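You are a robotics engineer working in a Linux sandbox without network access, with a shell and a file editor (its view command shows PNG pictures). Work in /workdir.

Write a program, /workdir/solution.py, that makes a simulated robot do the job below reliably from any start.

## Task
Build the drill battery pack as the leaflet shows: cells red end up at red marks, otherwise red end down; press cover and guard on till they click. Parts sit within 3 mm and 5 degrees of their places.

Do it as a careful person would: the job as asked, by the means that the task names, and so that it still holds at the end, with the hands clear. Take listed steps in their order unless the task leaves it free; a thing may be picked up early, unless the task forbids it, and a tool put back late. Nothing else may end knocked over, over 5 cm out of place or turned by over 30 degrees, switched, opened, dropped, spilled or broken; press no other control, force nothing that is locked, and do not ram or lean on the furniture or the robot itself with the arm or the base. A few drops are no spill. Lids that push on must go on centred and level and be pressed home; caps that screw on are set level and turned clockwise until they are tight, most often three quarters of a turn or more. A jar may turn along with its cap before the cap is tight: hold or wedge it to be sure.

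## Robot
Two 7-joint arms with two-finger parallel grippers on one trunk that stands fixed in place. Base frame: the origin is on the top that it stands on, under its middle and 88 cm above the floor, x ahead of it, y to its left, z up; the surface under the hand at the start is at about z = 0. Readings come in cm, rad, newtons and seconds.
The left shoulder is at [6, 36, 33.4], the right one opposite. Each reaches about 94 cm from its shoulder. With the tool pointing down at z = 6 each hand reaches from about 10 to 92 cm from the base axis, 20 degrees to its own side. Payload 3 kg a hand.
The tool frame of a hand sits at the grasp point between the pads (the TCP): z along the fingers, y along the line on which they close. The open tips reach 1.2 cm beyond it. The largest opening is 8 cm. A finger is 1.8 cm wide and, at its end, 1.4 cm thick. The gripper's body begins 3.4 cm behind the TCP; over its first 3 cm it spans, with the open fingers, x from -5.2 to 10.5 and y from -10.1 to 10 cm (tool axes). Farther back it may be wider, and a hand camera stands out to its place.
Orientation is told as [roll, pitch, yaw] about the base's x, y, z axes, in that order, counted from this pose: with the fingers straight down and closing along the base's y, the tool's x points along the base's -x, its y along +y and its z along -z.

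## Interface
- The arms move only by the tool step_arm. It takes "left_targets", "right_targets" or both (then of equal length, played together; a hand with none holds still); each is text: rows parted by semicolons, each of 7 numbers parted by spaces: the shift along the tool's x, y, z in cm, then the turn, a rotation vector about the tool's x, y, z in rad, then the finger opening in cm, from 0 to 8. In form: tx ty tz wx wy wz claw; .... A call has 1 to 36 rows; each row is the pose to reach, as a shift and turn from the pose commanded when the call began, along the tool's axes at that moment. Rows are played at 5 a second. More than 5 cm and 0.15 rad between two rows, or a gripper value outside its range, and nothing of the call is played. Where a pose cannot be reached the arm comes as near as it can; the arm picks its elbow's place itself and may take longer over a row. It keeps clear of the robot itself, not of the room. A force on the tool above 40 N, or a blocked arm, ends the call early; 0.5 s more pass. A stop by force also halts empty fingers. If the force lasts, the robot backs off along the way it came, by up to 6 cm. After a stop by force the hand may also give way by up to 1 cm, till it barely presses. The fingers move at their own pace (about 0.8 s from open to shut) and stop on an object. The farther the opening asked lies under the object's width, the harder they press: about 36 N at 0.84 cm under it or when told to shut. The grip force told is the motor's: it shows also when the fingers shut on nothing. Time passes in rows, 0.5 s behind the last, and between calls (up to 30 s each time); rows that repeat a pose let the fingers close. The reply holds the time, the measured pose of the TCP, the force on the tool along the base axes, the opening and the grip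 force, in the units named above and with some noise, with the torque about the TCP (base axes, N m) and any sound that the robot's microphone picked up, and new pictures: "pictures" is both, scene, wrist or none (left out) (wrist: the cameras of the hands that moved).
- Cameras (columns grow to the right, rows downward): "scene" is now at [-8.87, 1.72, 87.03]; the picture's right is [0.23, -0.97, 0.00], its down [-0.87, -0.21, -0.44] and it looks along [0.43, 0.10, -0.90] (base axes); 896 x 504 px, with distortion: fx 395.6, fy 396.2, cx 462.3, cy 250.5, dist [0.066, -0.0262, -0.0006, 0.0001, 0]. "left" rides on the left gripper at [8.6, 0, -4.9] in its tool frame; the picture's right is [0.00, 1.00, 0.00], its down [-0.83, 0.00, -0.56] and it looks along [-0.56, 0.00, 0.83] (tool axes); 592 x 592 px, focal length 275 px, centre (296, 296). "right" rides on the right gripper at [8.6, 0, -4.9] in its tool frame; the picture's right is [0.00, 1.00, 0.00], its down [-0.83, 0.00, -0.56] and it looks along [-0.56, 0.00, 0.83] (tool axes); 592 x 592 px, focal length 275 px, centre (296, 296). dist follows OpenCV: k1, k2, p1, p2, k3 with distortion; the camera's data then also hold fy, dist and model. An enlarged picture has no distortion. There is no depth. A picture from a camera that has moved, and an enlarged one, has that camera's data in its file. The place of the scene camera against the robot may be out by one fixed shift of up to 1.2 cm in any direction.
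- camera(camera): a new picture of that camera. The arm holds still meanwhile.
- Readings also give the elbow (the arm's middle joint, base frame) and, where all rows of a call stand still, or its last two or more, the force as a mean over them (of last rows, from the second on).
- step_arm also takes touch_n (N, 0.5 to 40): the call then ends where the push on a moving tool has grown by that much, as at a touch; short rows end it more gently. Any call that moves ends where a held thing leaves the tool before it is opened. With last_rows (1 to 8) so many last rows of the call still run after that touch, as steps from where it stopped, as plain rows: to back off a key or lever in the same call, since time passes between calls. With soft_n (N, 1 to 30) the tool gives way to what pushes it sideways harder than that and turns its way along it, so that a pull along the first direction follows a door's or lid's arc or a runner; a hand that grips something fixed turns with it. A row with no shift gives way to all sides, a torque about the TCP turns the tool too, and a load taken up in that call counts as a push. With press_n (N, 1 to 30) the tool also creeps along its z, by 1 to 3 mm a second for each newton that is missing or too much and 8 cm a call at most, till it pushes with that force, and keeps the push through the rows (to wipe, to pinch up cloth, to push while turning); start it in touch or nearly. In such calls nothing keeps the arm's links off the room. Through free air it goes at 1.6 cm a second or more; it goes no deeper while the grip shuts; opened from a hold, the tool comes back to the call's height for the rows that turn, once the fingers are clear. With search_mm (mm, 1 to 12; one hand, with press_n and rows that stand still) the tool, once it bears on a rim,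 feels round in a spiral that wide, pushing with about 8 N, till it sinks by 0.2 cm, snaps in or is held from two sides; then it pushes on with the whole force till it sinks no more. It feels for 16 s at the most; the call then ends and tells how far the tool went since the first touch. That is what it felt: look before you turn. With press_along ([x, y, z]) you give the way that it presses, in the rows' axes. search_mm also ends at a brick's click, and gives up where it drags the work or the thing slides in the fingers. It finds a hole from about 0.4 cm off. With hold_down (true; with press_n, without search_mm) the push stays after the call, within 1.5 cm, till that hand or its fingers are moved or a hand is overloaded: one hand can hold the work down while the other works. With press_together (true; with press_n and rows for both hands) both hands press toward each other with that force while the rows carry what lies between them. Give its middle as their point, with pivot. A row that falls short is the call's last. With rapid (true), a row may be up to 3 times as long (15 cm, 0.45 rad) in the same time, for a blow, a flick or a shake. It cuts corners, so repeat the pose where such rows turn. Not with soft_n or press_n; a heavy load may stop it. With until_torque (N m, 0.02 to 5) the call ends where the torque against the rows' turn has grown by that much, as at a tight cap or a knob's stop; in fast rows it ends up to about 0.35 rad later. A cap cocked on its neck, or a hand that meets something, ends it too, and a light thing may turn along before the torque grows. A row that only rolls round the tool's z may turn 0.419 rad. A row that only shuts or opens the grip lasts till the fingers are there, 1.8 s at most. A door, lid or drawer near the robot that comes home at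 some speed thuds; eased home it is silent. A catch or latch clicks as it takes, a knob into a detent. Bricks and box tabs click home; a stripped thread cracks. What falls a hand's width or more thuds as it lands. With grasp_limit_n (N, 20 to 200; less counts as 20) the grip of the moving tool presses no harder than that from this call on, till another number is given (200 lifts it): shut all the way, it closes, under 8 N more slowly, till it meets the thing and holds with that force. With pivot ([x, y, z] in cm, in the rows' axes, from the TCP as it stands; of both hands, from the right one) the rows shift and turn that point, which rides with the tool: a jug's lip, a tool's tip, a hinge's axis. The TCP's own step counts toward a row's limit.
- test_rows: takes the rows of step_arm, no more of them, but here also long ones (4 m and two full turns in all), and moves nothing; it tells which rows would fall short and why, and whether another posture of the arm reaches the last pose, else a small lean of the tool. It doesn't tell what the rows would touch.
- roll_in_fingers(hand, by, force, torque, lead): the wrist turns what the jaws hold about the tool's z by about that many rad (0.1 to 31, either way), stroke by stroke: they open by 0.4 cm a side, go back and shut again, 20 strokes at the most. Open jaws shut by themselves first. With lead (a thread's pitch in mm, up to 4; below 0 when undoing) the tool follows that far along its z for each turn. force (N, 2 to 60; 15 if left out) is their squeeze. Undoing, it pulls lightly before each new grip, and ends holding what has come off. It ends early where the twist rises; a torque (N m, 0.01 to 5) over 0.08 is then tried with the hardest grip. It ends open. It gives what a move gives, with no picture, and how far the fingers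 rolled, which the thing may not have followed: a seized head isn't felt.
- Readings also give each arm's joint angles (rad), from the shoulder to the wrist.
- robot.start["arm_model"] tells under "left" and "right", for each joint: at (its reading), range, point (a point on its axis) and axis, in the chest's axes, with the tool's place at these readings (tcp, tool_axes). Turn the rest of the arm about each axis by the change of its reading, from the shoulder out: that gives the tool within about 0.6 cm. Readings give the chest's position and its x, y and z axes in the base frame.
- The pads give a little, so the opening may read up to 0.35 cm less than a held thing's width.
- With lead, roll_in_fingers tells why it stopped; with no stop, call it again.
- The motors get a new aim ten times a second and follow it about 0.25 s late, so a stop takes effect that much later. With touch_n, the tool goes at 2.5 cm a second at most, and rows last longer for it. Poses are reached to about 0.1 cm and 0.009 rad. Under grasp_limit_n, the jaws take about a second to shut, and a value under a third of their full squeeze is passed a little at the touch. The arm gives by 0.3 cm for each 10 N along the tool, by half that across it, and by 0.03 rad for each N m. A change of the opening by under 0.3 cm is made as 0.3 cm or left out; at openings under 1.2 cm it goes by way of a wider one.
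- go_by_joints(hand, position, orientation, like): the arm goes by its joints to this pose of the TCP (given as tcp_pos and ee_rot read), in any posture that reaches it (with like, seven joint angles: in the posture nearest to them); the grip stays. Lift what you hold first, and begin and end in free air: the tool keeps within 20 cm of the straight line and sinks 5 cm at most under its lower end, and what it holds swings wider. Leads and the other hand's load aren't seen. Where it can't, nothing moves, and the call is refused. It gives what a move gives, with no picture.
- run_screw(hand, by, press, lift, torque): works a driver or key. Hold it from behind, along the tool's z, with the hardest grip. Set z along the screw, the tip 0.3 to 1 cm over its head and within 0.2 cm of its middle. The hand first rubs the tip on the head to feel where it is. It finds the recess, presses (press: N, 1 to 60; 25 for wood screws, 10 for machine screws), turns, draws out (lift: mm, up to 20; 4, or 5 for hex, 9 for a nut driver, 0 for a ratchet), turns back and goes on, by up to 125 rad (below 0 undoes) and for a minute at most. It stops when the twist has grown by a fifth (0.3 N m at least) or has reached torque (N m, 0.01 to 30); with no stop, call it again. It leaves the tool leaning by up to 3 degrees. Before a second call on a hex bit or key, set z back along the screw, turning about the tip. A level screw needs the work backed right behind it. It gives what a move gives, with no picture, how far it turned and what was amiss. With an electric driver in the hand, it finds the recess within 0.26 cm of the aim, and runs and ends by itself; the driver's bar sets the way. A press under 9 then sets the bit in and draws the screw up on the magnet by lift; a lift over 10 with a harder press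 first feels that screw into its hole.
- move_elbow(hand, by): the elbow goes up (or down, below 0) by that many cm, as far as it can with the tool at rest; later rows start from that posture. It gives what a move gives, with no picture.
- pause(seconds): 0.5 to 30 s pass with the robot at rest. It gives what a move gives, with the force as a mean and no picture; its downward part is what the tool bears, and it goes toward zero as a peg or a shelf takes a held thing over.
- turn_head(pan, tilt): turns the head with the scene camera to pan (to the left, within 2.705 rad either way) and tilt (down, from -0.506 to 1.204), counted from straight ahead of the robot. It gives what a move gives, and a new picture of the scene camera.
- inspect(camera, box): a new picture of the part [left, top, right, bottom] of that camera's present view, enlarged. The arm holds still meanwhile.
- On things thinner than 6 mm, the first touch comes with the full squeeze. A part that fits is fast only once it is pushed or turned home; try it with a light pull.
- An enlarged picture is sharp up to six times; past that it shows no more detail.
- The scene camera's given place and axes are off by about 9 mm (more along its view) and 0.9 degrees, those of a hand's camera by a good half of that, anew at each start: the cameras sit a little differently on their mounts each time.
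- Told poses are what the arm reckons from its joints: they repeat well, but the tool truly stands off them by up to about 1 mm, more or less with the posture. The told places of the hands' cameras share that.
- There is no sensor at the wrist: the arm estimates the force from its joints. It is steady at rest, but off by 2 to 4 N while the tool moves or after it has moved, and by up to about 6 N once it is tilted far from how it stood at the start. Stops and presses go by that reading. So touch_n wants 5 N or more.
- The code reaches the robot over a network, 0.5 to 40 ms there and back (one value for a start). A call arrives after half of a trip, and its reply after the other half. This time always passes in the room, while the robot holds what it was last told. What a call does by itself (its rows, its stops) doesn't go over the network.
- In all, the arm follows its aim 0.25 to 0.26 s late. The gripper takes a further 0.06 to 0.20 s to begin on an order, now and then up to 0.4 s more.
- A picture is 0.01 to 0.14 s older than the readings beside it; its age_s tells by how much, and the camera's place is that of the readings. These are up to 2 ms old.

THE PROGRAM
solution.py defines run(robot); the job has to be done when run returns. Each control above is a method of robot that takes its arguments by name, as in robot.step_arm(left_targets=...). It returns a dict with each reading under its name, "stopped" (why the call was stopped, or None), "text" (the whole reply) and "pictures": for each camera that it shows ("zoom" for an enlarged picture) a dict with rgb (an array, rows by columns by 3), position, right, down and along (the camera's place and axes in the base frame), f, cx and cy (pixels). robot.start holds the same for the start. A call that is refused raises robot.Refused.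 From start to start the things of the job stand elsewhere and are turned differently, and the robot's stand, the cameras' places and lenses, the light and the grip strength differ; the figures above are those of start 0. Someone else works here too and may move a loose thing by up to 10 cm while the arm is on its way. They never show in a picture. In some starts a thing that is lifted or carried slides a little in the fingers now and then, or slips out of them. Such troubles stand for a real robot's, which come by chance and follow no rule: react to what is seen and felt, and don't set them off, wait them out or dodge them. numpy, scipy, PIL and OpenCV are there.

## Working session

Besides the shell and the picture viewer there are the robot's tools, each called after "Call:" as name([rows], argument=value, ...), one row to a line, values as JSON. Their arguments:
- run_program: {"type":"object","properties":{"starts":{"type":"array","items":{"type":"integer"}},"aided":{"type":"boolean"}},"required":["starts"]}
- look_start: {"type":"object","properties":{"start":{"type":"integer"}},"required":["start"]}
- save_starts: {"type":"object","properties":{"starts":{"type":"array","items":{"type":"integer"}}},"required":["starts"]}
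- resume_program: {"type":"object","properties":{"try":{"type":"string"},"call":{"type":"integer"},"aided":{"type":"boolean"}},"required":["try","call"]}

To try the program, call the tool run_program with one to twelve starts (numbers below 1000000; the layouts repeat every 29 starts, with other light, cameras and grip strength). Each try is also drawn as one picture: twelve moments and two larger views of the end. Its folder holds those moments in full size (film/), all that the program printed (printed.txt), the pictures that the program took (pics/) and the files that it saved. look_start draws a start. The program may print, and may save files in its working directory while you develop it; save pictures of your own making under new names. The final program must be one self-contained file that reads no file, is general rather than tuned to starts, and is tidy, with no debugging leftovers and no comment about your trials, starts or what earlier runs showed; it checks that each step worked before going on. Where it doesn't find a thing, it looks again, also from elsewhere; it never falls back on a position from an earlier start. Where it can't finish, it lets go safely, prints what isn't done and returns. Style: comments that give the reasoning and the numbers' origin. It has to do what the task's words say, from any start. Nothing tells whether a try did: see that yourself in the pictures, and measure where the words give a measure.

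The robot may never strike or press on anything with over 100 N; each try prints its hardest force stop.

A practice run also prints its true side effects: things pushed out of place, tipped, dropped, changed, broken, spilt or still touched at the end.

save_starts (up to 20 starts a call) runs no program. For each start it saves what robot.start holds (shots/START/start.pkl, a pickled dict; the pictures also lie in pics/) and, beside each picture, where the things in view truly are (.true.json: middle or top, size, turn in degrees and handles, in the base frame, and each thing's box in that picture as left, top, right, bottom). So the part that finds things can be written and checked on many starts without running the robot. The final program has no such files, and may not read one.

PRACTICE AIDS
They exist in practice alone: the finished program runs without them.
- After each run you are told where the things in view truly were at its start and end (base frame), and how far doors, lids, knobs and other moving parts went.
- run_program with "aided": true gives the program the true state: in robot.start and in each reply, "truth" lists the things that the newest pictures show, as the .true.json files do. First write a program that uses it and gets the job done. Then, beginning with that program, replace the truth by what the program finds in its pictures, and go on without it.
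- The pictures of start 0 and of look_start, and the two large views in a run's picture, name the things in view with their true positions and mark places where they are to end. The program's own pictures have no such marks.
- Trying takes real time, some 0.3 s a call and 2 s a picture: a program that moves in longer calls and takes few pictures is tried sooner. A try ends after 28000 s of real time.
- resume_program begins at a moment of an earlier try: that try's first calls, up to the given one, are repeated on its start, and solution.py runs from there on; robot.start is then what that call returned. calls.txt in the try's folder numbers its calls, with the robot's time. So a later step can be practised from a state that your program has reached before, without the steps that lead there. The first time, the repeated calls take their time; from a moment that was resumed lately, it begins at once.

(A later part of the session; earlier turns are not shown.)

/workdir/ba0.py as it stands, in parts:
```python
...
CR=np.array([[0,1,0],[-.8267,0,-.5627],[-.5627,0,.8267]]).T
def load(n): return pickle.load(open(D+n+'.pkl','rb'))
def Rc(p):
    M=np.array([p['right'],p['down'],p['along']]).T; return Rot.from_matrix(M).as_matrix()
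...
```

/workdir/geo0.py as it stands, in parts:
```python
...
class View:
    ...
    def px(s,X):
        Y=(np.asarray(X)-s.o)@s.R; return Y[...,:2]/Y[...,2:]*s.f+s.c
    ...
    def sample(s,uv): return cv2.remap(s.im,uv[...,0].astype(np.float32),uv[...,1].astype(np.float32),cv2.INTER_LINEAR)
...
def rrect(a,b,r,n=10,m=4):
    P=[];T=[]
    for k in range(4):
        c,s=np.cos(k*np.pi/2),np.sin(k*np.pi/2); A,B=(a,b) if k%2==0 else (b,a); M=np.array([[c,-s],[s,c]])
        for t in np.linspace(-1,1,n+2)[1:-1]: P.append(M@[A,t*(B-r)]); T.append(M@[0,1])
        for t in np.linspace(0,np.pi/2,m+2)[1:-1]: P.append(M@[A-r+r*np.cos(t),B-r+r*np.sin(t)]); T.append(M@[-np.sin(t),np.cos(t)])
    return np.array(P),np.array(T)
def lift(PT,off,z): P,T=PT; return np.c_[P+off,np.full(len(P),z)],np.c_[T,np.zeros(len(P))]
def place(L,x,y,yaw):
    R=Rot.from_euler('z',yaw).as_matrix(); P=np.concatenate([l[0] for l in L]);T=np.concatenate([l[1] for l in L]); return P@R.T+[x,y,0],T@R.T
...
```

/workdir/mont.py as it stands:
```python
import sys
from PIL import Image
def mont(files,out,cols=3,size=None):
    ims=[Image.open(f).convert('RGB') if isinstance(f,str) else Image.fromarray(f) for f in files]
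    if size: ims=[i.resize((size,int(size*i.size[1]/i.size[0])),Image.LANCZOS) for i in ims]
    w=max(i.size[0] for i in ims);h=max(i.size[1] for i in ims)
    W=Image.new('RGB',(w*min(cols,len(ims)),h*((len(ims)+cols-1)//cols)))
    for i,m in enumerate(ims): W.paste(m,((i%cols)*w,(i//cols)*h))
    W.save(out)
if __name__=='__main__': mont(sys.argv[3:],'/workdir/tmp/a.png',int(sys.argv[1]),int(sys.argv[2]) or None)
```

View /workdir/tmp/a.png

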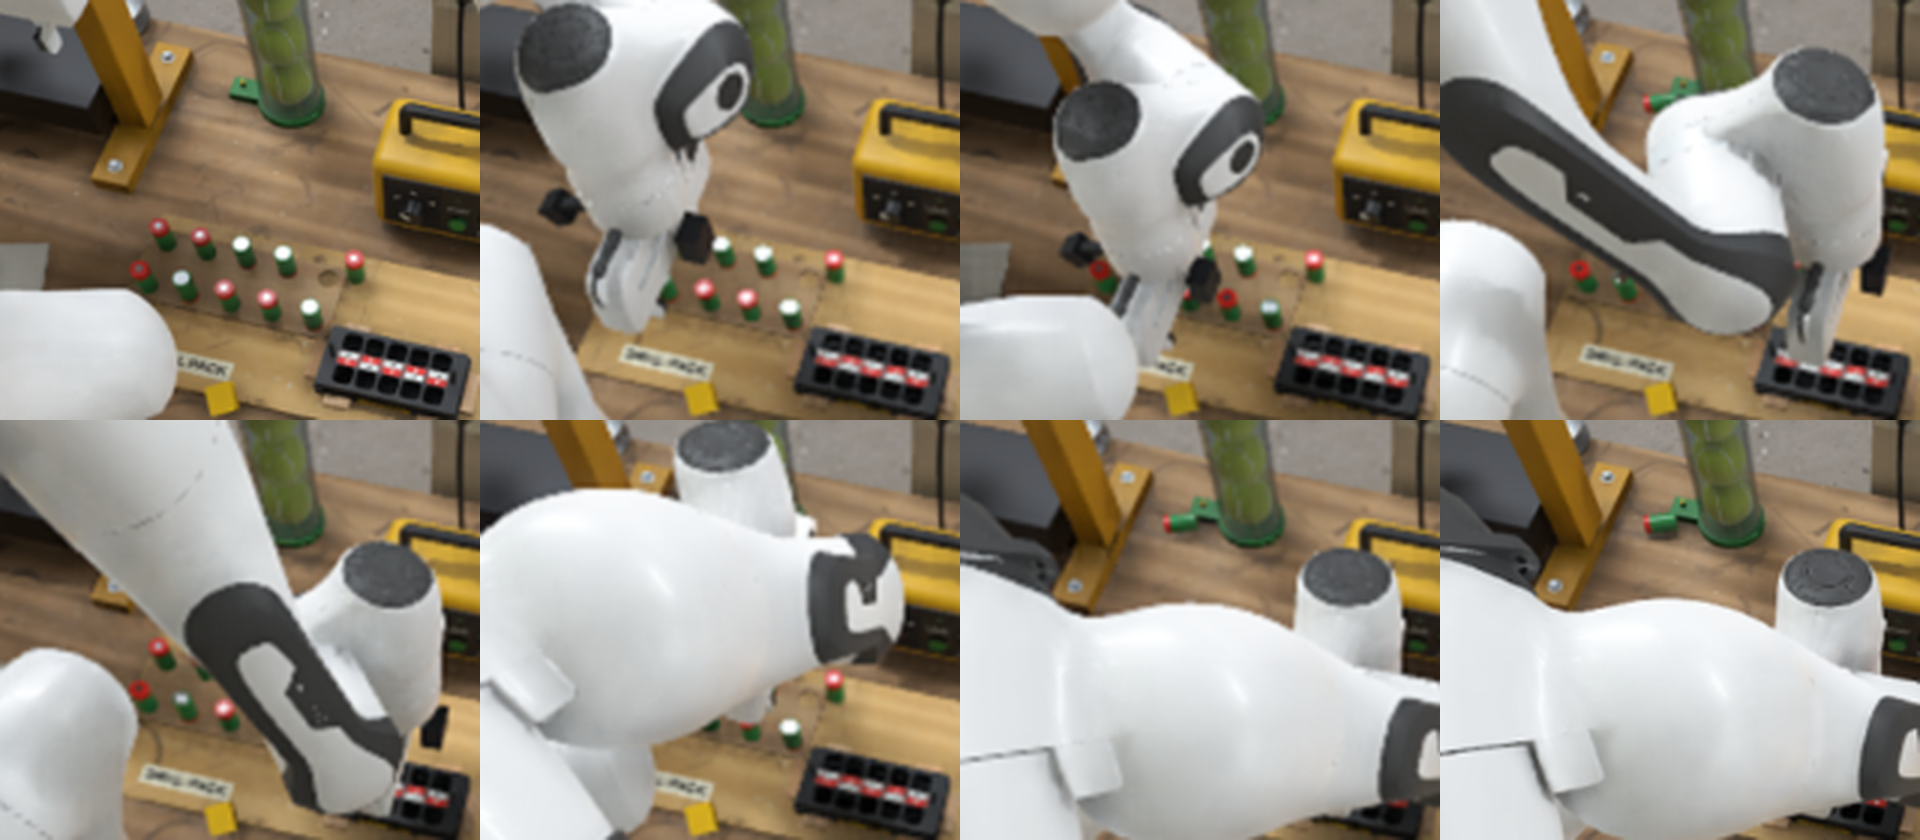

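```bash
cd /workdir
cat > geo2.py <<'EOF'
from geo0 import *
import geo0
for h,N in (('right',['case%d'%k for k in range(9)]),('left',['lcase%d'%k for k in range(6)])):
  for mode in('cam','tcp'):
    for zoom in (['','z'] if h=='right' else ['']):
        P=[load(n+zoom) for n in N]
        if mode=='tcp':
            for p,n in zip(P,N): p['position']=load(n)['tcp']+Rc(p)@CR.T@[8.6,0,-4.9]
        x0=xr if h=='right' else xl
        def model(x): return place([lift(rrect(.863,1.14,0,3,0),[0,(k-2)*2.64],x[3]) for k in range(5)]+[lift(rrect(1.17,1.17,.73,2,2),[s*2.07,(k-2)*2.64],x[3]) for k in range(5) for s in(-1,1)],*x[:3])
        x=np.r_[27.75,13,0,3.3,x0]
        for w in (4,2,2):
            obs=[]
            for p in P:
                v=View(p,x[4:]); Pm,T=model(x); u=v.px(Pm); t=v.px(Pm+T*.01)-u; t/=np.linalg.norm(t,axis=1)[:,None]; n=t[:,::-1]*[1,-1]
                s=np.arange(-w-1,w+1.01,.5); pr=sum(v.sample(u[:,None]+n[:,None]*s[:,None]+t[:,None]*k) for k in(-1,0,1))/3
                g=np.linalg.norm(pr[:,4:]-pr[:,:-4],axis=2); s=s[2:-2]
                i=np.clip(g.argmax(1),1,len(s)-2); a=np.arange(len(i)); g0,g1,g2=g[a,i-1],g[a,i],g[a,i+1]
                d=s[i]+.25*(g0-g2)/np.minimum(g0-2*g1+g2,-1e-6); ok=(g1>4)&(g1>=g0)&(g1>=g2)
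                obs.append((ok,n,(u*n).sum(1)+d))
            light=[{**p,'rgb':np.zeros((1,1,3))} for p in P]
            f=lambda x:np.concatenate([((View(p,x[4:]).px(model(x)[0])*n).sum(1)-c)[ok] for p,(ok,n,c) in zip(light,obs)])
            s=least_squares(f,x,loss='cauchy',f_scale=.5); x=s.x
        print(h,mode,zoom,x[:4],'mount',CR@x[4:7],np.degrees(x[7:]),'med px %.3f'%np.median(abs(s.fun)))
EOF
python3 geo2.py
```

```text
right cam  [27.705 12.935 -0.008  3.25 ] mount [ 1.052 -0.502  0.486] [-0.502  0.204  0.696] med px 0.190
right cam z [27.711 12.941 -0.007  3.279] mount [ 1.013 -0.477  0.438] [-0.372  0.161  0.678] med px 0.264
right tcp  [27.806 12.963 -0.005  3.268] mount [ 1.081 -0.504  0.506] [-0.561  0.201  0.559] med px 0.192
right tcp z [27.81  12.977 -0.021  3.336] mount [ 1.048 -0.467  0.427] [-0.411  0.167  1.485] med px 0.358
left cam  [27.913 12.976 -0.023  3.411] mount [-0.068  0.025 -0.833] [-0.439 -0.587  1.213] med px 0.226
left tcp  [27.813 12.959 -0.025  3.26 ] mount [-0.123  0.056 -0.797] [-0.323 -0.702  1.309] med px 0.226
```

```bash
mkdir -p /workdir/src && cd /workdir
cat > src/a_base.py <<'EOF'
"""Build the drill battery pack: back row, front row, link plate, cover, guard.

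Lengths are in cm and angles in rad; a pose is a 4 x 4 matrix in the base frame.
All measuring is done with the hand cameras, which are first calibrated on the case.
"""
from itertools import product

import cv2
import numpy as np
from scipy import ndimage
from scipy.spatial.transform import Rotation

PI = np.pi

# Sizes of the parts, measured by fitting outlines to calibrated pictures. "Half" sizes run from
# the middle. A part's frame lies in the middle of its underside, with x along its length and
# pointing to the end with the tower. The case's frame lies in its top face, the cell's in its
# middle with z pointing to the red end.
BOARD_TOP = 0.9                     # the job board's thickness; the bench is z = 0
BOARD_HALF, BOARD_MIDDLE = (34.5, 11.2), 4.0    # its middle lies 4 cm behind the case's
CASE_TOP, CASE_HALF = 3.3, (8.2, 3.8)
PITCH, ROW, POCKET_HALF = 2.64, 2.07, 1.17
MARK_HALF = (1.14, 0.863)           # a red and a white mark together
PIN_X, PIN_TOP = 7.1, 3.3
CELL_R, CELL_HALF = 1.1, 2.15
PLATE_HALF, PLATE_THICK, HOLE_R = (7.7, 3.4), 0.3, 0.35
TOWER_X, TOWER_HALF, TOWER_TOP = 2.6, (1.3, 1.1), 4.5
COVER_HALF, COVER_TOP = (8.55, 4.15), 5.0
CHIMNEY_HALF, CHIMNEY_BORE, CHIMNEY_TOP = (1.7, 1.5), (1.4, 1.2), 7.2
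GUARD_HALF, GUARD_TOP = (1.7, 1.5), 1.5

# The hand, from the robot's data sheet.
TIP = 1.2                           # the fingertips reach this far beyond the TCP
DOWN = np.diag([-1.0, 1.0, -1.0])   # the tool's axes at roll, pitch, yaw = 0
CAMERA_PLACE = np.array([8.6, 0.0, -4.9])
CAMERA_AXES = Rotation.from_matrix([[0, -0.8267, -0.5627], [1, 0, 0], [0, -0.5627, 0.8267]]).as_matrix()


class Trouble(Exception):
    """A step did not work out; the text says which."""


# ---------------------------------------------------------------- geometry

def pose(place=(0, 0, 0), axes=np.eye(3)):
    result = np.eye(4)
    result[:3, :3], result[:3, 3] = axes, place
    return result


def shift(x=0.0, y=0.0, z=0.0):
    return pose((x, y, z))


def turn(x=0.0, y=0.0, z=0.0):
    return pose(axes=Rotation.from_rotvec([x, y, z]).as_matrix())


def step(six):
    """The pose made of a shift and a rotation vector."""
    return pose(six[:3], cv2.Rodrigues(np.array(six[3:6], float))[0])


def between(start, end):
    """The shift and rotation vector from one pose to another, along the first one's axes."""
    change = inverse(start) @ end
    return np.r_[change[:3, 3], Rotation.from_matrix(change[:3, :3]).as_rotvec()]


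def inverse(frame):
    return pose(-frame[:3, :3].T @ frame[:3, 3], frame[:3, :3].T)


def apply(frame, points):
    return np.asarray(points, float) @ frame[:3, :3].T + frame[:3, 3]


def unit(vector):
    return vector / np.maximum(np.linalg.norm(vector, axis=-1, keepdims=True), 1e-9)


def length(vector):
    return float(np.linalg.norm(vector))


def heading(frame):
    return float(np.arctan2(frame[1, 0], frame[0, 0]))


def tool_pose(place, yaw=0.0, pitch=0.0):
    return shift(*place) @ turn(z=yaw) @ turn(y=pitch) @ pose(axes=DOWN)


def at_height(frame, z):
    return shift(z=z - frame[2, 3]) @ frame


def block(xs, ys, zs, gap=0.6):
    """Points that fill the box with these ranges, no farther apart than gap."""
    axes = [np.linspace(low, high, int(np.ceil(abs(high - low) / gap)) + 1) for low, high in (xs, ys, zs)]
    return np.stack(np.meshgrid(*axes, indexing='ij'), -1).reshape(-1, 3)

EOF
cat > src/b_view.py <<'EOF'

# ---------------------------------------------------------------- pictures

def ramp(value, low, high):
    return np.clip((value - low) / (high - low), 0, 1)


def tint(rgb, name):
    """How much white-balanced pixels show a colour, from 0 to 1. Ratios keep shadows out of it."""
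    r, g, b = rgb[..., 0] + 6, rgb[..., 1] + 6, rgb[..., 2] + 6     # the 6 damps noise in the dark
    if name == 'green':
        return ramp(g / np.maximum(r, b), 1.08, 1.28)
    if name == 'red':
        return ramp((r - g) / r - 2 * np.maximum(g - b, 0) / r, 0.1, 0.26)
    if name == 'blue':
        return ramp(b / np.maximum(r, 0.9 * g), 1.12, 1.35)
    if name == 'yellow':
        return ramp(g / b, 2.2, 2.9) * ramp(g / r, 0.62, 0.7) * ramp(r / g, 0.92, 1.0)
    raise ValueError(name)


def finger_blocks(opening):
    """Corners of the pads and of the slanting links behind them, in the tool frame."""
    pad = [(x, y, z) for x in (-0.9, 0.9) for y in (-0.1, 1.4) for z in (-0.9, TIP)]
    link = [(x, y, z) for x in (-1.0, 1.0) for y, z in ((0.8, -0.9), (1.5, 0.0), (1.2, -3.6), (3.0, -2.4), (3.0, -3.6))]
    return [(np.array(part) + (0, opening / 2, 0)) * (1, side, 1) for part in (pad, link) for side in (1, -1)]


class View:
    """A hand camera's picture, with the pose of the tool that it was taken from."""

    def __init__(self, picture, tool, opening, camera):
        self.raw = picture['rgb']
        self.focal = float(picture['f'])
        self.centre = np.array([picture['cx'], picture['cy']]) - 0.5    # arrays count from a pixel's middle
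        self.tool, self.opening, self.camera = tool, opening, camera
        self.cache = {}

    @property
    def frame(self):
        return self.tool @ self.camera.mount

    def pixels(self, local):
        return local[..., :2] / np.maximum(local[..., 2:], 0.3) * self.focal + self.centre

    def project(self, points):
        return self.pixels(apply(inverse(self.frame), points))

    def colours(self, pixels):
        if 'rgb' not in self.cache:
            self.cache['rgb'] = self.raw.astype(np.float32)
        return sample(self.cache['rgb'], pixels) * self.camera.balance

    def layer(self, name):
        if name not in self.cache:
            self.cache[name] = tint(self.raw * self.camera.balance, name).astype(np.float32)
        return self.cache[name]

    def open_part(self):
        """1 where the picture is not covered by the hand's own fingers or body."""
        if 'open' not in self.cache:
            mask = np.ones(self.raw.shape[:2], np.float32)
            body = block((-2.2, 2.2), (-10, 10), (-3.6, -3.4), 20)
            for corners in finger_blocks(self.opening) + [body]:
                hull = cv2.convexHull(np.int32(self.pixels(apply(inverse(self.camera.mount), corners))))
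                cv2.fillConvexPoly(mask, hull, 0)
            self.cache['open'] = cv2.erode(mask, np.ones((5, 5)), borderValue=0)
        return self.cache['open']

    def shows(self, pixels):
        return sample(self.open_part(), pixels) > 0.99


def sample(image, pixels):
    """The image's values at pixel places of any shape; zero outside it."""
    flat = pixels.reshape(-1, 2).astype(np.float32)
    width = 4096                                        # OpenCV's maps must stay under 32767 a side
    padded = np.zeros((-(-max(len(flat), 1) // width) * width, 2), np.float32)
    padded[:len(flat)] = flat
    values = cv2.remap(image, padded.reshape(-1, width, 2), None, cv2.INTER_LINEAR)
    return values.reshape((-1,) + image.shape[2:])[:len(flat)].reshape(pixels.shape[:-1] + image.shape[2:])


class Camera:
    """What is learnt about one hand camera: its pose on the tool and its white balance."""

    def __init__(self):
        self.mount = pose(CAMERA_PLACE, CAMERA_AXES)
        self.balance = np.ones(3, np.float32)
        self.calibrated = False


# ---------------------------------------------------------------- outlines and their fit
# An outline is a list of (points, tangents, colour). Seen from the camera, the named colour lies
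# to the left of the tangent. 'dark' and 'light' ask for a step in brightness instead.

def rounded_box(middle, half, radius, z, colour, gap=0.4):
    """The rim of a level rounded rectangle, counter-clockwise from above."""
    points, tangents = [], []
    for quarter in range(4):
        a, b = half if quarter % 2 == 0 else half[::-1]
        along = np.linspace(-1, 1, int(2 * (b - radius) / gap) + 3)[1:-1] * (b - radius)
        arc = np.linspace(0, PI / 2, int(1.6 * radius / gap + 0.5) + 2)[1:-1]
        side = np.r_[np.c_[np.full(len(along), a), along],
                     np.c_[a - radius + radius * np.cos(arc), b - radius + radius * np.sin(arc)]]
        direction = np.r_[np.tile([0, 1], (len(along), 1)), np.c_[-np.sin(arc), np.cos(arc)]]
        spin = turn(z=quarter * PI / 2)[:2, :2].T
        points.append(side @ spin + middle)
        tangents.append(direction @ spin)
    points, tangents = np.concatenate(points), np.concatenate(tangents)
    return np.c_[points, np.full(len(points), z)], np.c_[tangents, np.zeros(len(points))], colour


CASE_OUTLINE = ([rounded_box((k * PITCH, 0), MARK_HALF, 0, 0, 'light') for k in range(-2, 3)]
                + [rounded_box((k * PITCH, y), (POCKET_HALF,) * 2, 0.73, 0, 'dark')
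                   for k in range(-2, 3) for y in (-ROW, ROW)]
                + [rounded_box((0, 0), CASE_HALF, 0.4, 0, 'any')])


def case_outline(eye):
    return CASE_OUTLINE


def find_edges(view, to_camera, outline, reach):
    """Looks for each outline point's edge within reach (cm) across it.

    Returns the points in view, the edges' normals in the picture, the edges' places along those
    normals, and which of them were found.
    """
    points = np.concatenate([piece[0] for piece in outline])
    tangents = np.concatenate([piece[1] for piece in outline])
    names = np.concatenate([[piece[2]] * len(piece[0]) for piece in outline])
    local = apply(to_camera, points)
    spots = view.pixels(local)
    along = unit(view.pixels(apply(to_camera, points + 0.01 * tangents)) - spots)
    normals = along[:, ::-1] * (-1, 1)                  # these point away from the named colour
    keep = (local[:, 2] > 1) & view.shows(spots + 3 * normals) & view.shows(spots - 3 * normals)
    points, names, spots, along, normals = points[keep], names[keep], spots[keep], along[keep], normals[keep]
    if not keep.any():
        return points, normals, np.zeros(0), np.zeros(0, bool)
    width = np.clip(reach * view.focal / np.median(local[keep, 2]), 2, 40)
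    offsets = np.arange(-int(width) - 3, int(width) + 3.1, 0.5)
    across = spots[:, None] + normals[:, None] * offsets[:, None]
    profile = sum(view.colours(across + k * along[:, None]) for k in (-1.5, 0, 1.5)) / 3
    # Steps are taken over 2 px; the colours on both sides are read 2.5 px from the edge.
    strength = np.linalg.norm(profile[:, 7:-3] - profile[:, 3:-7], axis=2)
    inner, outer, offsets = profile[:, :-10], profile[:, 10:], offsets[5:-5]
    fits = np.ones_like(strength)
    for name in set(names):
        rows = names == name
        if name in ('dark', 'light'):
            brighter = inner[rows].max(2) > outer[rows].max(2)
            fits[rows] = brighter == (name == 'light')
        elif name != 'any':
            fits[rows] = tint(inner[rows], name) * (1 - 0.8 * tint(outer[rows], name))
    peak = (strength[:, 1:-1] >= strength[:, :-2]) & (strength[:, 1:-1] > strength[:, 2:]) & (strength[:, 1:-1] > 5)
    peak &= view.shows(across[:, 6:-6]) & (fits[:, 1:-1] > 0.12)
    merit = peak * np.sqrt(strength[:, 1:-1]) * fits[:, 1:-1] / (1 + (offsets[1:-1] / width) ** 2)
    best, each = merit.argmax(1) + 1, np.arange(len(points))
    before, top, after = (strength[each, best + k] for k in (-1, 0, 1))
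    fine = 0.25 * (before - after) / np.minimum(before - 2 * top + after, -1e-6)    # the parabola's crest
    return points, normals, (spots * normals).sum(1) + offsets[best] + fine, merit.max(1) > 0


def fit_outline(views, outline, to_camera, spread, reaches):
    """Finds the numbers x for which the outline, placed by to_camera(x, view), lies on the edges.

    spread is how far each number is expected from zero. Returns x and the share of the outline
    in view that then has an edge within 0.06 cm or 1 px.
    """
    spread = np.asarray(spread, float)
    x = np.zeros(len(spread))
    for reach in reaches:
        edges, scale, total = [], [], 0
        for view in views:
            frame = to_camera(x, view)
            points, normals, places, found = find_edges(view, frame, outline(inverse(frame)[:3, 3]), reach)
            edges.append((view, points[found], normals[found], places[found]))
            scale.append(view.focal / apply(frame, points[found])[:, 2])
            total += len(points)
        scale = np.concatenate(scale)
        if len(scale) < 12:
            return x, 0.0

        def misses(x):
            return np.concatenate([(view.pixels(apply(to_camera(x, view), points)) * normals).sum(1) - places
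                                   for view, points, normals, places in edges])

        for tolerance in (reach / 2, reach / 4, reach / 6, reach / 6):
            miss = misses(x)
            slope = np.array([misses(x + 1e-4 * row) - miss for row in np.eye(len(x))]).T / 1e-4
            # Cauchy weights. Neighbouring points err together, so each counts as 1 px of noise.
            weight = 1 / (1 + (miss / np.maximum(tolerance * scale, 0.5)) ** 2)
            x = x - np.linalg.solve(slope.T * weight @ slope + np.diag(spread ** -2),
                                    slope.T * weight @ miss + x / spread ** 2)
    return x, float((abs(misses(x)) < np.maximum(0.06 * scale, 1)).sum() / total)


def fit_part(views, outline, guess, spread, reaches=(0.5, 0.25, 0.12)):
    """A part's pose from its edges, and the share of its outline that was found."""
    x, share = fit_outline(views, outline, lambda x, view: inverse(view.frame) @ guess @ step(x), spread, reaches)
    return guess @ step(x), share


def calibrate(camera, views, case, reaches):
    """Moves the camera's mount and the level case together until all the views agree."""
    nominal = pose(CAMERA_PLACE, CAMERA_AXES)
    known = between(nominal, camera.mount)

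    def to_camera(x, view):
        return inverse(view.tool @ nominal @ step(known + x[4:])) @ case @ step([*x[:3], 0, 0, x[3]])

    # The data sheet's mount errors are 5 mm and half a degree; the case's height is known well.
    x, share = fit_outline(views, case_outline, to_camera, [2, 2, 0.1, 0.2] + [0.6] * 3 + [0.01] * 3, reaches)
    camera.mount = nominal @ step(known + x[4:])
    for view in views:
        view.cache.pop('open', None)
    return case @ step([*x[:3], 0, 0, x[3]]), share


def find_case(view, around, span):
    """Matches the bright strip of marks on its dark block against the picture, laid flat."""
    grain = 0.15
    ticks = np.arange(-span, span, grain)
    x, y = np.meshgrid(around[0] + ticks, around[1] + ticks, indexing='ij')
    spots = view.project(np.dstack([x, y, np.full_like(x, CASE_TOP)]))
    flat = np.where(view.shows(spots), np.sqrt(view.colours(spots).max(2)), 12).astype(np.float32)
    u, v = np.meshgrid(*[np.arange(-60, 61) * grain] * 2, indexing='ij')
    best = (0.0, None)
    for yaw in np.radians(np.arange(-135, -44, 3)):     # its label faces the robot, give or take
        a, b = u * np.cos(yaw) + v * np.sin(yaw), v * np.cos(yaw) - u * np.sin(yaw)
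        face = (abs(a) < CASE_HALF[0] - 0.3) & (abs(b) < CASE_HALF[1] - 0.3)
        marks = (abs(a) < 2.5 * PITCH) & (abs(b) < MARK_HALF[1]) & (abs((a / PITCH + 0.5) % 1 - 0.5) < MARK_HALF[0] / PITCH)
        pattern = np.where(face, marks - marks[face].mean(), 0).astype(np.float32)
        mean, power = (cv2.filter2D(image, -1, np.float32(face / face.sum())) for image in (flat, flat ** 2))
        match = cv2.filter2D(flat, -1, pattern / length(pattern)) / np.sqrt(face.sum() * (power - mean ** 2 + 1))
        spot = np.unravel_index(match.argmax(), match.shape)
        if match[spot] > best[0]:
            best = (match[spot], shift(x[spot], y[spot], CASE_TOP) @ turn(z=yaw))
    return best[1] if best[0] > 0.6 else None


def mark_colours(views, case):
    """The colour of each pocket's mark, by (column, row); read beside its printed sign."""
    colours = {}
    for column, row in product(range(-2, 3), (-1, 1)):
        spots = apply(case, [(column * PITCH + x, row * 0.43, 0) for x in (-0.8, -0.65, 0.65, 0.8)])
        seen = [view.colours(view.project(spots))[view.shows(view.project(spots))] for view in views]
        colours[column, row] = np.median(np.concatenate(seen), axis=0)
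    return colours

EOF
cat > src/d_arm.py <<'EOF'

# ---------------------------------------------------------------- the arms

def hand_points(opening):
    """Points on the hand's shape in the tool frame: fingers, body, camera, wrist."""
    fingers = np.r_[block((-0.9, 0.9), (0, 1.4), (-0.9, TIP)), block((-1, 1), (1.0, 2.1), (-2, -0.9)),
                    block((-1, 1), (1.4, 2.9), (-3.4, -2))] + (0, opening / 2, 0)
    return np.r_[fingers, fingers * (1, -1, 1), HAND_BODY]


HAND_BODY = np.r_[block((-2.2, 2.2), (-10.1, 10.1), (-3.5, -3.5), 0.8), block((-2.4, 2.4), (-10.1, 10.1), (-9, -5), 2),
                  block((7.0, 10.5), (-1.7, 1.7), (-6.5, -3.4), 0.9), block((3, 7), (-0.8, 0.8), (-7, -7), 1),
                  [(r * np.cos(a), r * np.sin(a), z) for a in np.arange(0, 2 * PI, PI / 10)
                   for r, z in ((4.5, -10), (8.5, -12.5), (8.5, -16), (7, -21), (7, -27))]]


class Arm:
    """One arm: its kinematics, its moves and its camera."""

    def __init__(self, robot, side):
        self.robot, self.side, self.camera = robot, side, Camera()
        model = robot.start['arm_model'][side]
        chest = pose(robot.start['chest position'], np.array(robot.start['chest axes']).T)
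        self.rest, (self.low, self.high) = np.array(model['at']), np.array(model['range']).T
        self.pivots, self.axes = apply(chest, model['point']), unit(np.array(model['axis']) @ chest[:3, :3].T)
        self.rest_tool = chest @ pose(model['tcp'], Rotation.from_matrix(np.array(model['tool_axes']).T).as_matrix())
        self.note(robot.start)
        self.aim, self.grip = self.tool, self.opening

    def note(self, reply):
        side = self.side
        self.tool = pose(reply[side + '_tcp_pos'], Rotation.from_euler('xyz', reply[side + '_ee_rot']).as_matrix() @ DOWN)
        self.joints, self.opening = np.array(reply[side + '_joint angles']), reply[side + '_opening']
        self.force, self.reply = np.array(reply[side + '_contact_force']), reply

    # -- kinematics

    def forward(self, joints):
        """Tool poses, joint pivots and joint axes for a batch of postures."""
        count = len(joints)
        spin, move = np.tile(np.eye(3), (count, 1, 1)), np.zeros((count, 3))
        pivots, axes = np.zeros((count, 7, 3)), np.zeros((count, 7, 3))
        for k, (pivot, axis) in enumerate(zip(self.pivots, self.axes)):
            pivots[:, k], axes[:, k] = spin @ pivot + move, spin @ axis
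            spin = spin @ Rotation.from_rotvec(np.outer(joints[:, k] - self.rest[k], axis)).as_matrix()
            move = pivots[:, k] - spin @ pivot
        tools = np.tile(np.eye(4), (count, 1, 1))
        tools[:, :3, :3], tools[:, :3, 3] = spin @ self.rest_tool[:3, :3], spin @ self.rest_tool[:3, 3] + move
        return tools, pivots, axes

    def strain(self, joints):
        """Per joint, how far a posture is from an easy one, and the slope of that.

        Easy means elbow up (joints 3 and 5 near zero) and 0.3 rad of room to every stop, for
        closer to a stop the arm starts to swing its elbow on its own.
        """
        crowded = np.maximum(joints - self.high + 0.3, 0) - np.maximum(self.low + 0.3 - joints, 0)
        easy = np.array([0, 0, 1.2, 0, 0.4, 0, 0])
        return np.c_[easy * joints, 8 * crowded], np.c_[np.tile(easy, (len(joints), 1)), 8.0 * (crowded != 0)]

    def postures(self, goal, near=None):
        """(strain, joints) of the postures that reach a pose, easiest first; or the one next to near."""
        if near is None:
            joints = np.tile(self.rest, (15, 1))
            bearing = [np.arctan2(*(place - self.pivots[0])[1::-1]) for place in (goal[:3, 3], self.rest_tool[:3, 3])]
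            joints[:, 0] += self.axes[0, 2] * (bearing[0] - bearing[1])
            joints[:, 1:6] = 0.3, 0, 2.3, 0, 0.7
            joints[:, [4, 6]] = list(product((-2, -1, 0, 1, 2), (-2.8, -0.8, 1.2)))
            start, pull = joints.copy(), 0.02
        else:
            joints, start, pull = np.array([near]), near, 1.5
        for _ in range(30):                             # Gauss-Newton; 1 mm or 5 mrad weigh as 1 of strain
            tools, pivots, axes = self.forward(joints)
            miss = np.c_[10 * (tools[:, :3, 3] - goal[:3, 3]),
                         200 * Rotation.from_matrix(tools[:, :3, :3] @ goal[:3, :3].T).as_rotvec()]
            slope = np.concatenate([10 * np.cross(axes, tools[:, None, :3, 3] - pivots), 200 * axes], 2)
            strain, rate = self.strain(joints)
            gradient = (slope @ miss[..., None])[..., 0] + (strain * rate).reshape(-1, 2, 7).sum(1) + pull ** 2 * (joints - start)
            damping = (rate ** 2).reshape(-1, 2, 7).sum(1) + pull ** 2 + 0.5 + np.linalg.norm(miss, axis=1)[:, None]
            change = np.linalg.solve(slope @ slope.transpose(0, 2, 1) + damping[..., None] * np.eye(7), gradient[..., None])[..., 0]
            change /= np.maximum(abs(change).max(1, keepdims=True) / 0.4, 1)
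            joints = np.clip(joints - change, self.low + 0.04, self.high - 0.04)
        cost = (self.strain(joints)[0] ** 2).sum(1)
        found = []
        for k in np.argsort(cost):
            if length(miss[k]) < 1 and all(abs(joints[k] - other).max() > 0.5 for _, other in found):
                found.append((float(cost[k]), joints[k]))
        return found

    # -- moves

    def rows(self, goals, pace, hold=0):
        """Rows along straight lines through the goals, pace cm a row at most."""
        poses, last = [], self.aim
        for goal in goals:
            way = between(last, goal)
            count = max(1, int(np.ceil(max(length(way[:3]) / pace, length(way[3:]) / 0.13))))
            poses += [last @ step(way * (k + 1) / count) for k in range(count)]
            last = goal
        return poses + [last] * hold

    def text(self, poses):
        return {self.side + '_targets': ';'.join(' '.join('%.4f' % v for v in (*between(self.aim, row), self.grip))
                                                 for row in poses)}

    def can_glide(self, *goals):
        return 'fall short' not in self.robot.test_rows(**self.text(goals))['text']

    def glide(self, *goals, pace=3.0, hold=0, **options):
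        """Straight moves. Returns whether the tool got there without a stop."""
        poses = self.rows(goals, pace, hold)
        for first in range(0, len(poses), 36):
            part = poses[first:first + 36]
            self.note(self.robot.step_arm(**self.text(part), **options))
            arrived = not self.reply['stopped'] and 'out of reach' not in self.reply['text']
            # Rows count from the commanded pose, which is only known while the tool follows it.
            lag = between(part[-1], self.tool)
            self.aim = part[-1] if arrived and length(lag[:3]) < 0.2 and length(lag[3:]) < 0.015 else self.tool
            if not arrived:
                return False
        return True

    def set_grip(self, opening):
        self.grip = opening
        self.glide(self.aim, hold=1)

    def swing(self, goal, joints):
        """A move by joints; returns whether the robot took it."""
        try:
            self.note(self.robot.go_by_joints(
                hand=self.side, position=goal[:3, 3].tolist(), like=joints.tolist(),
                orientation=Rotation.from_matrix(goal[:3, :3] @ DOWN).as_euler('xyz').tolist()))
        except self.robot.Refused:
            return False
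        arrived = length(between(goal, self.tool)[:3]) < 0.3 and not self.reply['stopped']
        self.aim = goal if arrived else self.tool
        return arrived

    def look(self, points=None):
        """A picture: the whole view, or enlarged to just hold these points."""
        if points is None:
            picture = self.robot.camera(camera=self.side)['pictures'][self.side]
        else:
            whole = self.robot.start['pictures'][self.side]
            size = whole['rgb'].shape[0]
            spots = View(whole, self.tool, self.opening, self.camera).project(points)
            half = int(np.clip(np.ptp(spots, axis=0).max() / 2 + 5, size / 8, size / 2))
            x, y = np.clip((spots.min(0) + spots.max(0)) / 2, half, size - half).astype(int).tolist()
            picture = self.robot.inspect(camera=self.side, box=[x - half, y - half, x + half, y + half])['pictures']['zoom']
        # The camera's told axes have more digits than the tool's, so they give the tool's turn.
        axes = Rotation.from_matrix(np.array([picture['right'], picture['down'], picture['along']]).T).as_matrix()
        return View(picture, pose(self.tool[:3, 3], axes @ CAMERA_AXES.T), self.opening, self.camera)

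EOF
cat > src/dev_survey.py <<'EOF'
import pickle,time
np.set_printoptions(precision=3,suppress=True,linewidth=200)
def run(robot):
    L,R=Arm(robot,'left'),Arm(robot,'right')
    def go(a,T):
        t=time.process_time(); P=a.postures(T)
        if not P: print('no ik',T[:3,3]); return False
        c,q=min(P,key=lambda p:p[0]+.1*((p[1]-a.joints)**2).sum())
        ok=a.swing(T,q); print(a.side,T[:3,3],'cost %.1f'%c,q,ok,'dq %.2f'%abs(q-a.joints).max(),a.reply['time'],'%.2f'%(time.process_time()-t)); return ok
    def park(a):
        s=a.pivots[0]; go(a,tool_pose((s[0]+27,s[1]+np.sign(s[1])*2,52)))
    def aimcam(target,dist,yaw,pitch,off):
        T=tool_pose((0,0,0),yaw,pitch); c=T@pose(CAMERA_PLACE,CAMERA_AXES)
        return shift(*(target-apply(c,(off[0],off[1],dist))))@T
    park(L)
    go(R,tool_pose((36,2,30),0,.3))
    v=R.look(); case=find_case(v,(30,2),32); print(case[:3,3],heading(case))
    out={}
    for a,s in((R,1),(L,-1)):
        if a is L:
            park(R); go(L,tool_pose((36,case[1,3]+8,30),0,.3)); v=L.look(); case=find_case(v,case[:2,3],12)
        views=[v]
        case,sh=calibrate(a.camera,views,case,(.5,.3,.15)); print('first',sh,case[:3,3],heading(case),between(pose(CAMERA_PLACE,CAMERA_AXES),a.camera.mount))
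        for yaw,pitch,dist,off in[(0,.6,19,(7,-2)),(0,0,19,(-6,-2)),(s*PI/2,0,19,(4,-3)),(s*PI,.0,19,(0,-3))]:
            go(a,aimcam(case[:3,3],dist,yaw,pitch,off)); views.append(a.look(apply(case,block((-9,9),(-5,5),(0,0),20))))
            case,sh=calibrate(a.camera,views,case,(.6,.3,.15,.1)); print('  ',round(sh,2),case[:3,3],'%.4f'%heading(case),between(pose(CAMERA_PLACE,CAMERA_AXES),a.camera.mount))
        cx,cy=case[:2,3]
        plan=[(13,20,30,PI,0),(13,0,30,PI,0),(13,-22,30,PI,0),(6,-22,27,0,.4),(4,8,27,0,.4)] if a is R else [(13,30,36,-PI,0),(10,31,38,-PI/2,0),(8,24,30,0,.4)]
        for x,y,z,yaw,pitch in plan:
            if go(a,tool_pose((cx+x,cy+y,z),yaw,pitch)): views.append(a.look())
        out[a.side]=dict(case=case,mount=a.camera.mount,views=[(dict(rgb=v.raw,f=v.focal,cx=v.centre[0]+.5,cy=v.centre[1]+.5),v.tool,v.opening) for v in views])
    pickle.dump(out,open('survey.pkl','wb'))
EOF
cat src/a_base.py src/b_view.py src/d_arm.py src/dev_survey.py > solution.py
```

```text
(no output)
```

Call:
run_program(starts=[2])

```text
start 2: the program ran to its end; ended at 45 s after 35 calls; force stops 0; side effects: none; picture: runs/010_start2/film.png
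truly, at the start (base frame, cm): pack cell middle [28.9, 45.4, 3.1], turned -98.0 degrees; pack cell middle [32.3, 39.6, 3.1], turned 90.0 degrees; pack cell middle [32.3, 34.4, 3.1], turned -90.0 degrees; pack cell middle [32.3, 29.2, 3.1], turned -90.0 degrees; pack cell middle [32.3, 24.0, 3.1], turned 90.0 degrees; pack cell middle [47.0, 45.9, 1.1], turned 90.0 degrees; pack cell middle [42.6, 37.9, 3.1], turned -40.0 degrees; pack cell middle [38.5, 34.4, 3.1], turned 90.0 degrees; pack cell middle [38.5, 29.2, 3.1], turned 90.0 degrees; pack cell middle [46.0, 14.9, 1.1], turned 89.0 degrees; link plate middle [22.2, -9.1, 3.2], turned -164.0 degrees; pack cover middle [37.4, -9.2, 4.5], turned -90.0 degrees; contact guard middle [23.9, 41.4, 1.7], turned 108.0 degrees; tire inflator plug middle [69.7, 15.0, 20.0], turned -90.0 degrees; tire inflator air chuck middle [54.0, 2.0, 14.3], turned -90.0 degrees; ball pressurizer cap middle [65.0, 37.0, 22.8], turned 90.0 degrees
truly, at the end (base frame, cm): pack cell middle [28.9, 45.4, 3.1], turned -98.0 degrees; pack cell middle [32.3, 39.6, 3.1], turned 90.0 degrees; pack cell middle [32.3, 34.4, 3.1], turned -90.0 degrees; pack cell middle [32.3, 29.2, 3.1], turned -90.0 degrees; pack cell middle [32.3, 24.0, 3.1], turned 90.0 degrees; pack cell middle [47.0, 45.9, 1.1], turned 90.0 degrees; pack cell middle [42.6, 37.9, 3.1], turned -40.0 degrees; pack cell middle [38.5, 34.4, 3.1], turned 90.0 degrees; pack cell middle [38.5, 29.2, 3.1], turned 90.0 degrees; pack cell middle [46.0, 14.9, 1.1], turned 89.0 degrees; link plate middle [22.2, -9.1, 3.2], turned -164.0 degrees; pack cover middle [37.4, -9.2, 4.5], turned -90.0 degrees; contact guard middle [23.9, 41.4, 1.7], turned 108.0 degrees; ball pressurizer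 cap middle [65.0, 37.0, 22.8], turned 90.0 degrees; tennis ball middle [65.0, 37.0, 17.9], turned -170.0 degrees; arbor press lever middle [59.9, -37.3, 35.0], turned to -0.0 degrees (shut 0.0, open 110.0)
truly, parts that move: tire inflator start button slides from 0 (shut) to 4 (open) mm: -0 at the start, -0 to -0 on the way, -0 at the end; tire inflator pressure dial turns from 0 (shut) to 120 (open) degrees: 0 at the start, 0 to 0 on the way, 0 at the end; arbor press lever turns from 0 (shut) to 110 (open) degrees: -0 at the start, -0 to -0 on the way, -0 at the end; arbor press ram slides from 0 (shut) to 60 (open) mm: -0 at the start, -0 to -0 on the way, -0 at the end
 0.02
   0.95 [27.948 13.43   3.249] -1.5650 [-0.038 -0.933 -0.153 -0.008  0.004 -0.001]
right [27.511 19.43  15.181] cost 0.0 [ 1.201  0.381  0.     2.052 -0.     0.709  1.201] True dq 0.00 7.7 0.01
   0.96 [27.765 13.421  3.301] -1.5710 [-0.031 -1.136 -0.238 -0.007  0.002  0.005]
right [31.765 13.81  15.796] cost 0.0 [ 1.093  0.288 -0.     2.18  -0.     0.674 -0.477] True dq 0.05 10.9 0.02
   0.97 [27.84  12.977  3.331] -1.5704 [-0.482 -1.066 -0.236 -0.007  0.003  0.005]
right [27.45  12.977 15.825] cost 0.0 [ 1.158  0.225 -0.     2.275 -0.     0.641 -1.983] True dq 0.06 13.9 0.02
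   0.97 [27.825 12.978  3.307] -1.5721 [-0.451 -1.071 -0.221 -0.006  0.002  0.006]
right [40.825 32.978 30.   ] cost 0.0 [ 1.103  0.859 -0.     0.85   0.     1.433 -2.038] False dq 1.42 13.9 0.02
right [40.825 12.978 30.   ] cost 0.0 [ 0.953  0.187 -0.     1.912 -0.     1.043 -2.189] True dq 0.02 15.5 0.05
right [40.825 -9.022 30.   ] cost 0.0 [ 0.659 -0.283 -0.     2.467 -0.     0.958 -2.482] True dq 0.01 17.2 0.03
right [33.825 -9.022 27.   ] cost 0.0 [ 0.666 -0.218 -0.006  2.448  0.254  1.243  0.539] True dq 0.03 22.1 0.02
right [31.825 20.978 27.   ] cost 0.0 [1.034 0.407 0.015 1.66  0.352 1.3   0.915] True dq 0.04 24.3 0.03
right [ 33.   -38.01  52.  ] cost 0.0 [-0.074 -0.873  0.     2.327  0.     1.688 -0.074] True dq 0.01 27.2 0.03
left [36.    20.978 30.   ] cost 0.0 [ 0.407 -0.45  -0.005  2.576  0.118  1.295  0.354] True dq 0.02 28.7 0.02
first 0.9279661016949152 [27.258 13.247  3.277] -1.5703610861989168 [ 0.016  0.251 -0.781  0.001  0.001  0.   ]
left [33.634  6.247 13.372] cost 0.0 [0.671 0.193 0.009 2.375 0.409 1.098 0.394] True dq 0.03 30.9 0.02
   0.96 [28.038 13.134  3.247] -1.5736 [ 0.042  0.753 -0.501 -0.006 -0.004  0.002]
no ik [27.6   19.134 15.179]
   0.97 [28.18  13.064  3.221] -1.5737 [-0.032  0.87  -0.473 -0.007 -0.004  0.002]
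no ik [24.18  12.675 15.716]
   0.98 [28.167 12.93   3.195] -1.5737 [-0.163  0.858 -0.451 -0.006 -0.004  0.002]
left [27.778 12.93  15.69 ] cost 3.8 [ 0.805 -0.346  0.011  2.98   0.008  0.508 -2.333] True dq 0.04 35.9 0.03
   0.84 [28.222 12.982  3.18 ] -1.5740 [-0.112  0.907 -0.435 -0.006 -0.004  0.002]
left [41.222 42.982 36.   ] cost 0.0 [-0.196 -0.615  0.     2.584  0.     1.173 -3.337] True dq 0.05 38.5 0.02
left [38.222 43.982 38.   ] cost 0.0 [-0.243 -0.722  0.     2.603 -0.     1.26  -1.814] True dq 0.03 41.3 0.02
left [36.222 36.982 30.   ] cost 0.0 [-0.027 -0.47   0.     2.584 -0.01   1.426 -0.023] True dq 0.00 44.5 0.03
```

```bash
cd /workdir && head -12 runs/010_start2/printed.txt
```

```text
left [33.   37.99 52.  ] cost 0.0 [-0.074 -0.873 -0.     2.327 -0.     1.687 -0.074] True dq 0.00 1.5 0.03
right [36.  2. 30.] cost 0.0 [ 0.825 -0.039 -0.001  2.174  0.233  1.222  0.721] True dq 0.17 3.4 0.02
[28.6  13.35  3.3 ] -1.5707963267948963
first 0.9110169491525424 [28.629 13.371  3.301] -1.5668226533769258 [-0.002 -0.013  0.034  0.     0.001  0.   ]
right [35.005  6.371 13.396] cost 0.0 [0.813 0.415 0.02  2.033 0.463 1.165 0.545] True dq 0.03 6.0 0.02
   0.95 [27.948 13.43   3.249] -1.5650 [-0.038 -0.933 -0.153 -0.008  0.004 -0.001]
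right [27.511 19.43  15.181] cost 0.0 [ 1.201  0.381  0.     2.052 -0.     0.709  1.201] True dq 0.00 7.7 0.01
   0.96 [27.765 13.421  3.301] -1.5710 [-0.031 -1.136 -0.238 -0.007  0.002  0.005]
right [31.765 13.81  15.796] cost 0.0 [ 1.093  0.288 -0.     2.18  -0.     0.674 -0.477] True dq 0.05 10.9 0.02
   0.97 [27.84  12.977  3.331] -1.5704 [-0.482 -1.066 -0.236 -0.007  0.003  0.005]
right [27.45  12.977 15.825] cost 0.0 [ 1.158  0.225 -0.     2.275 -0.     0.641 -1.983] True dq 0.06 13.9 0.02
   0.97 [27.825 12.978  3.307] -1.5721 [-0.451 -1.071 -0.221 -0.006  0.002  0.006]
```

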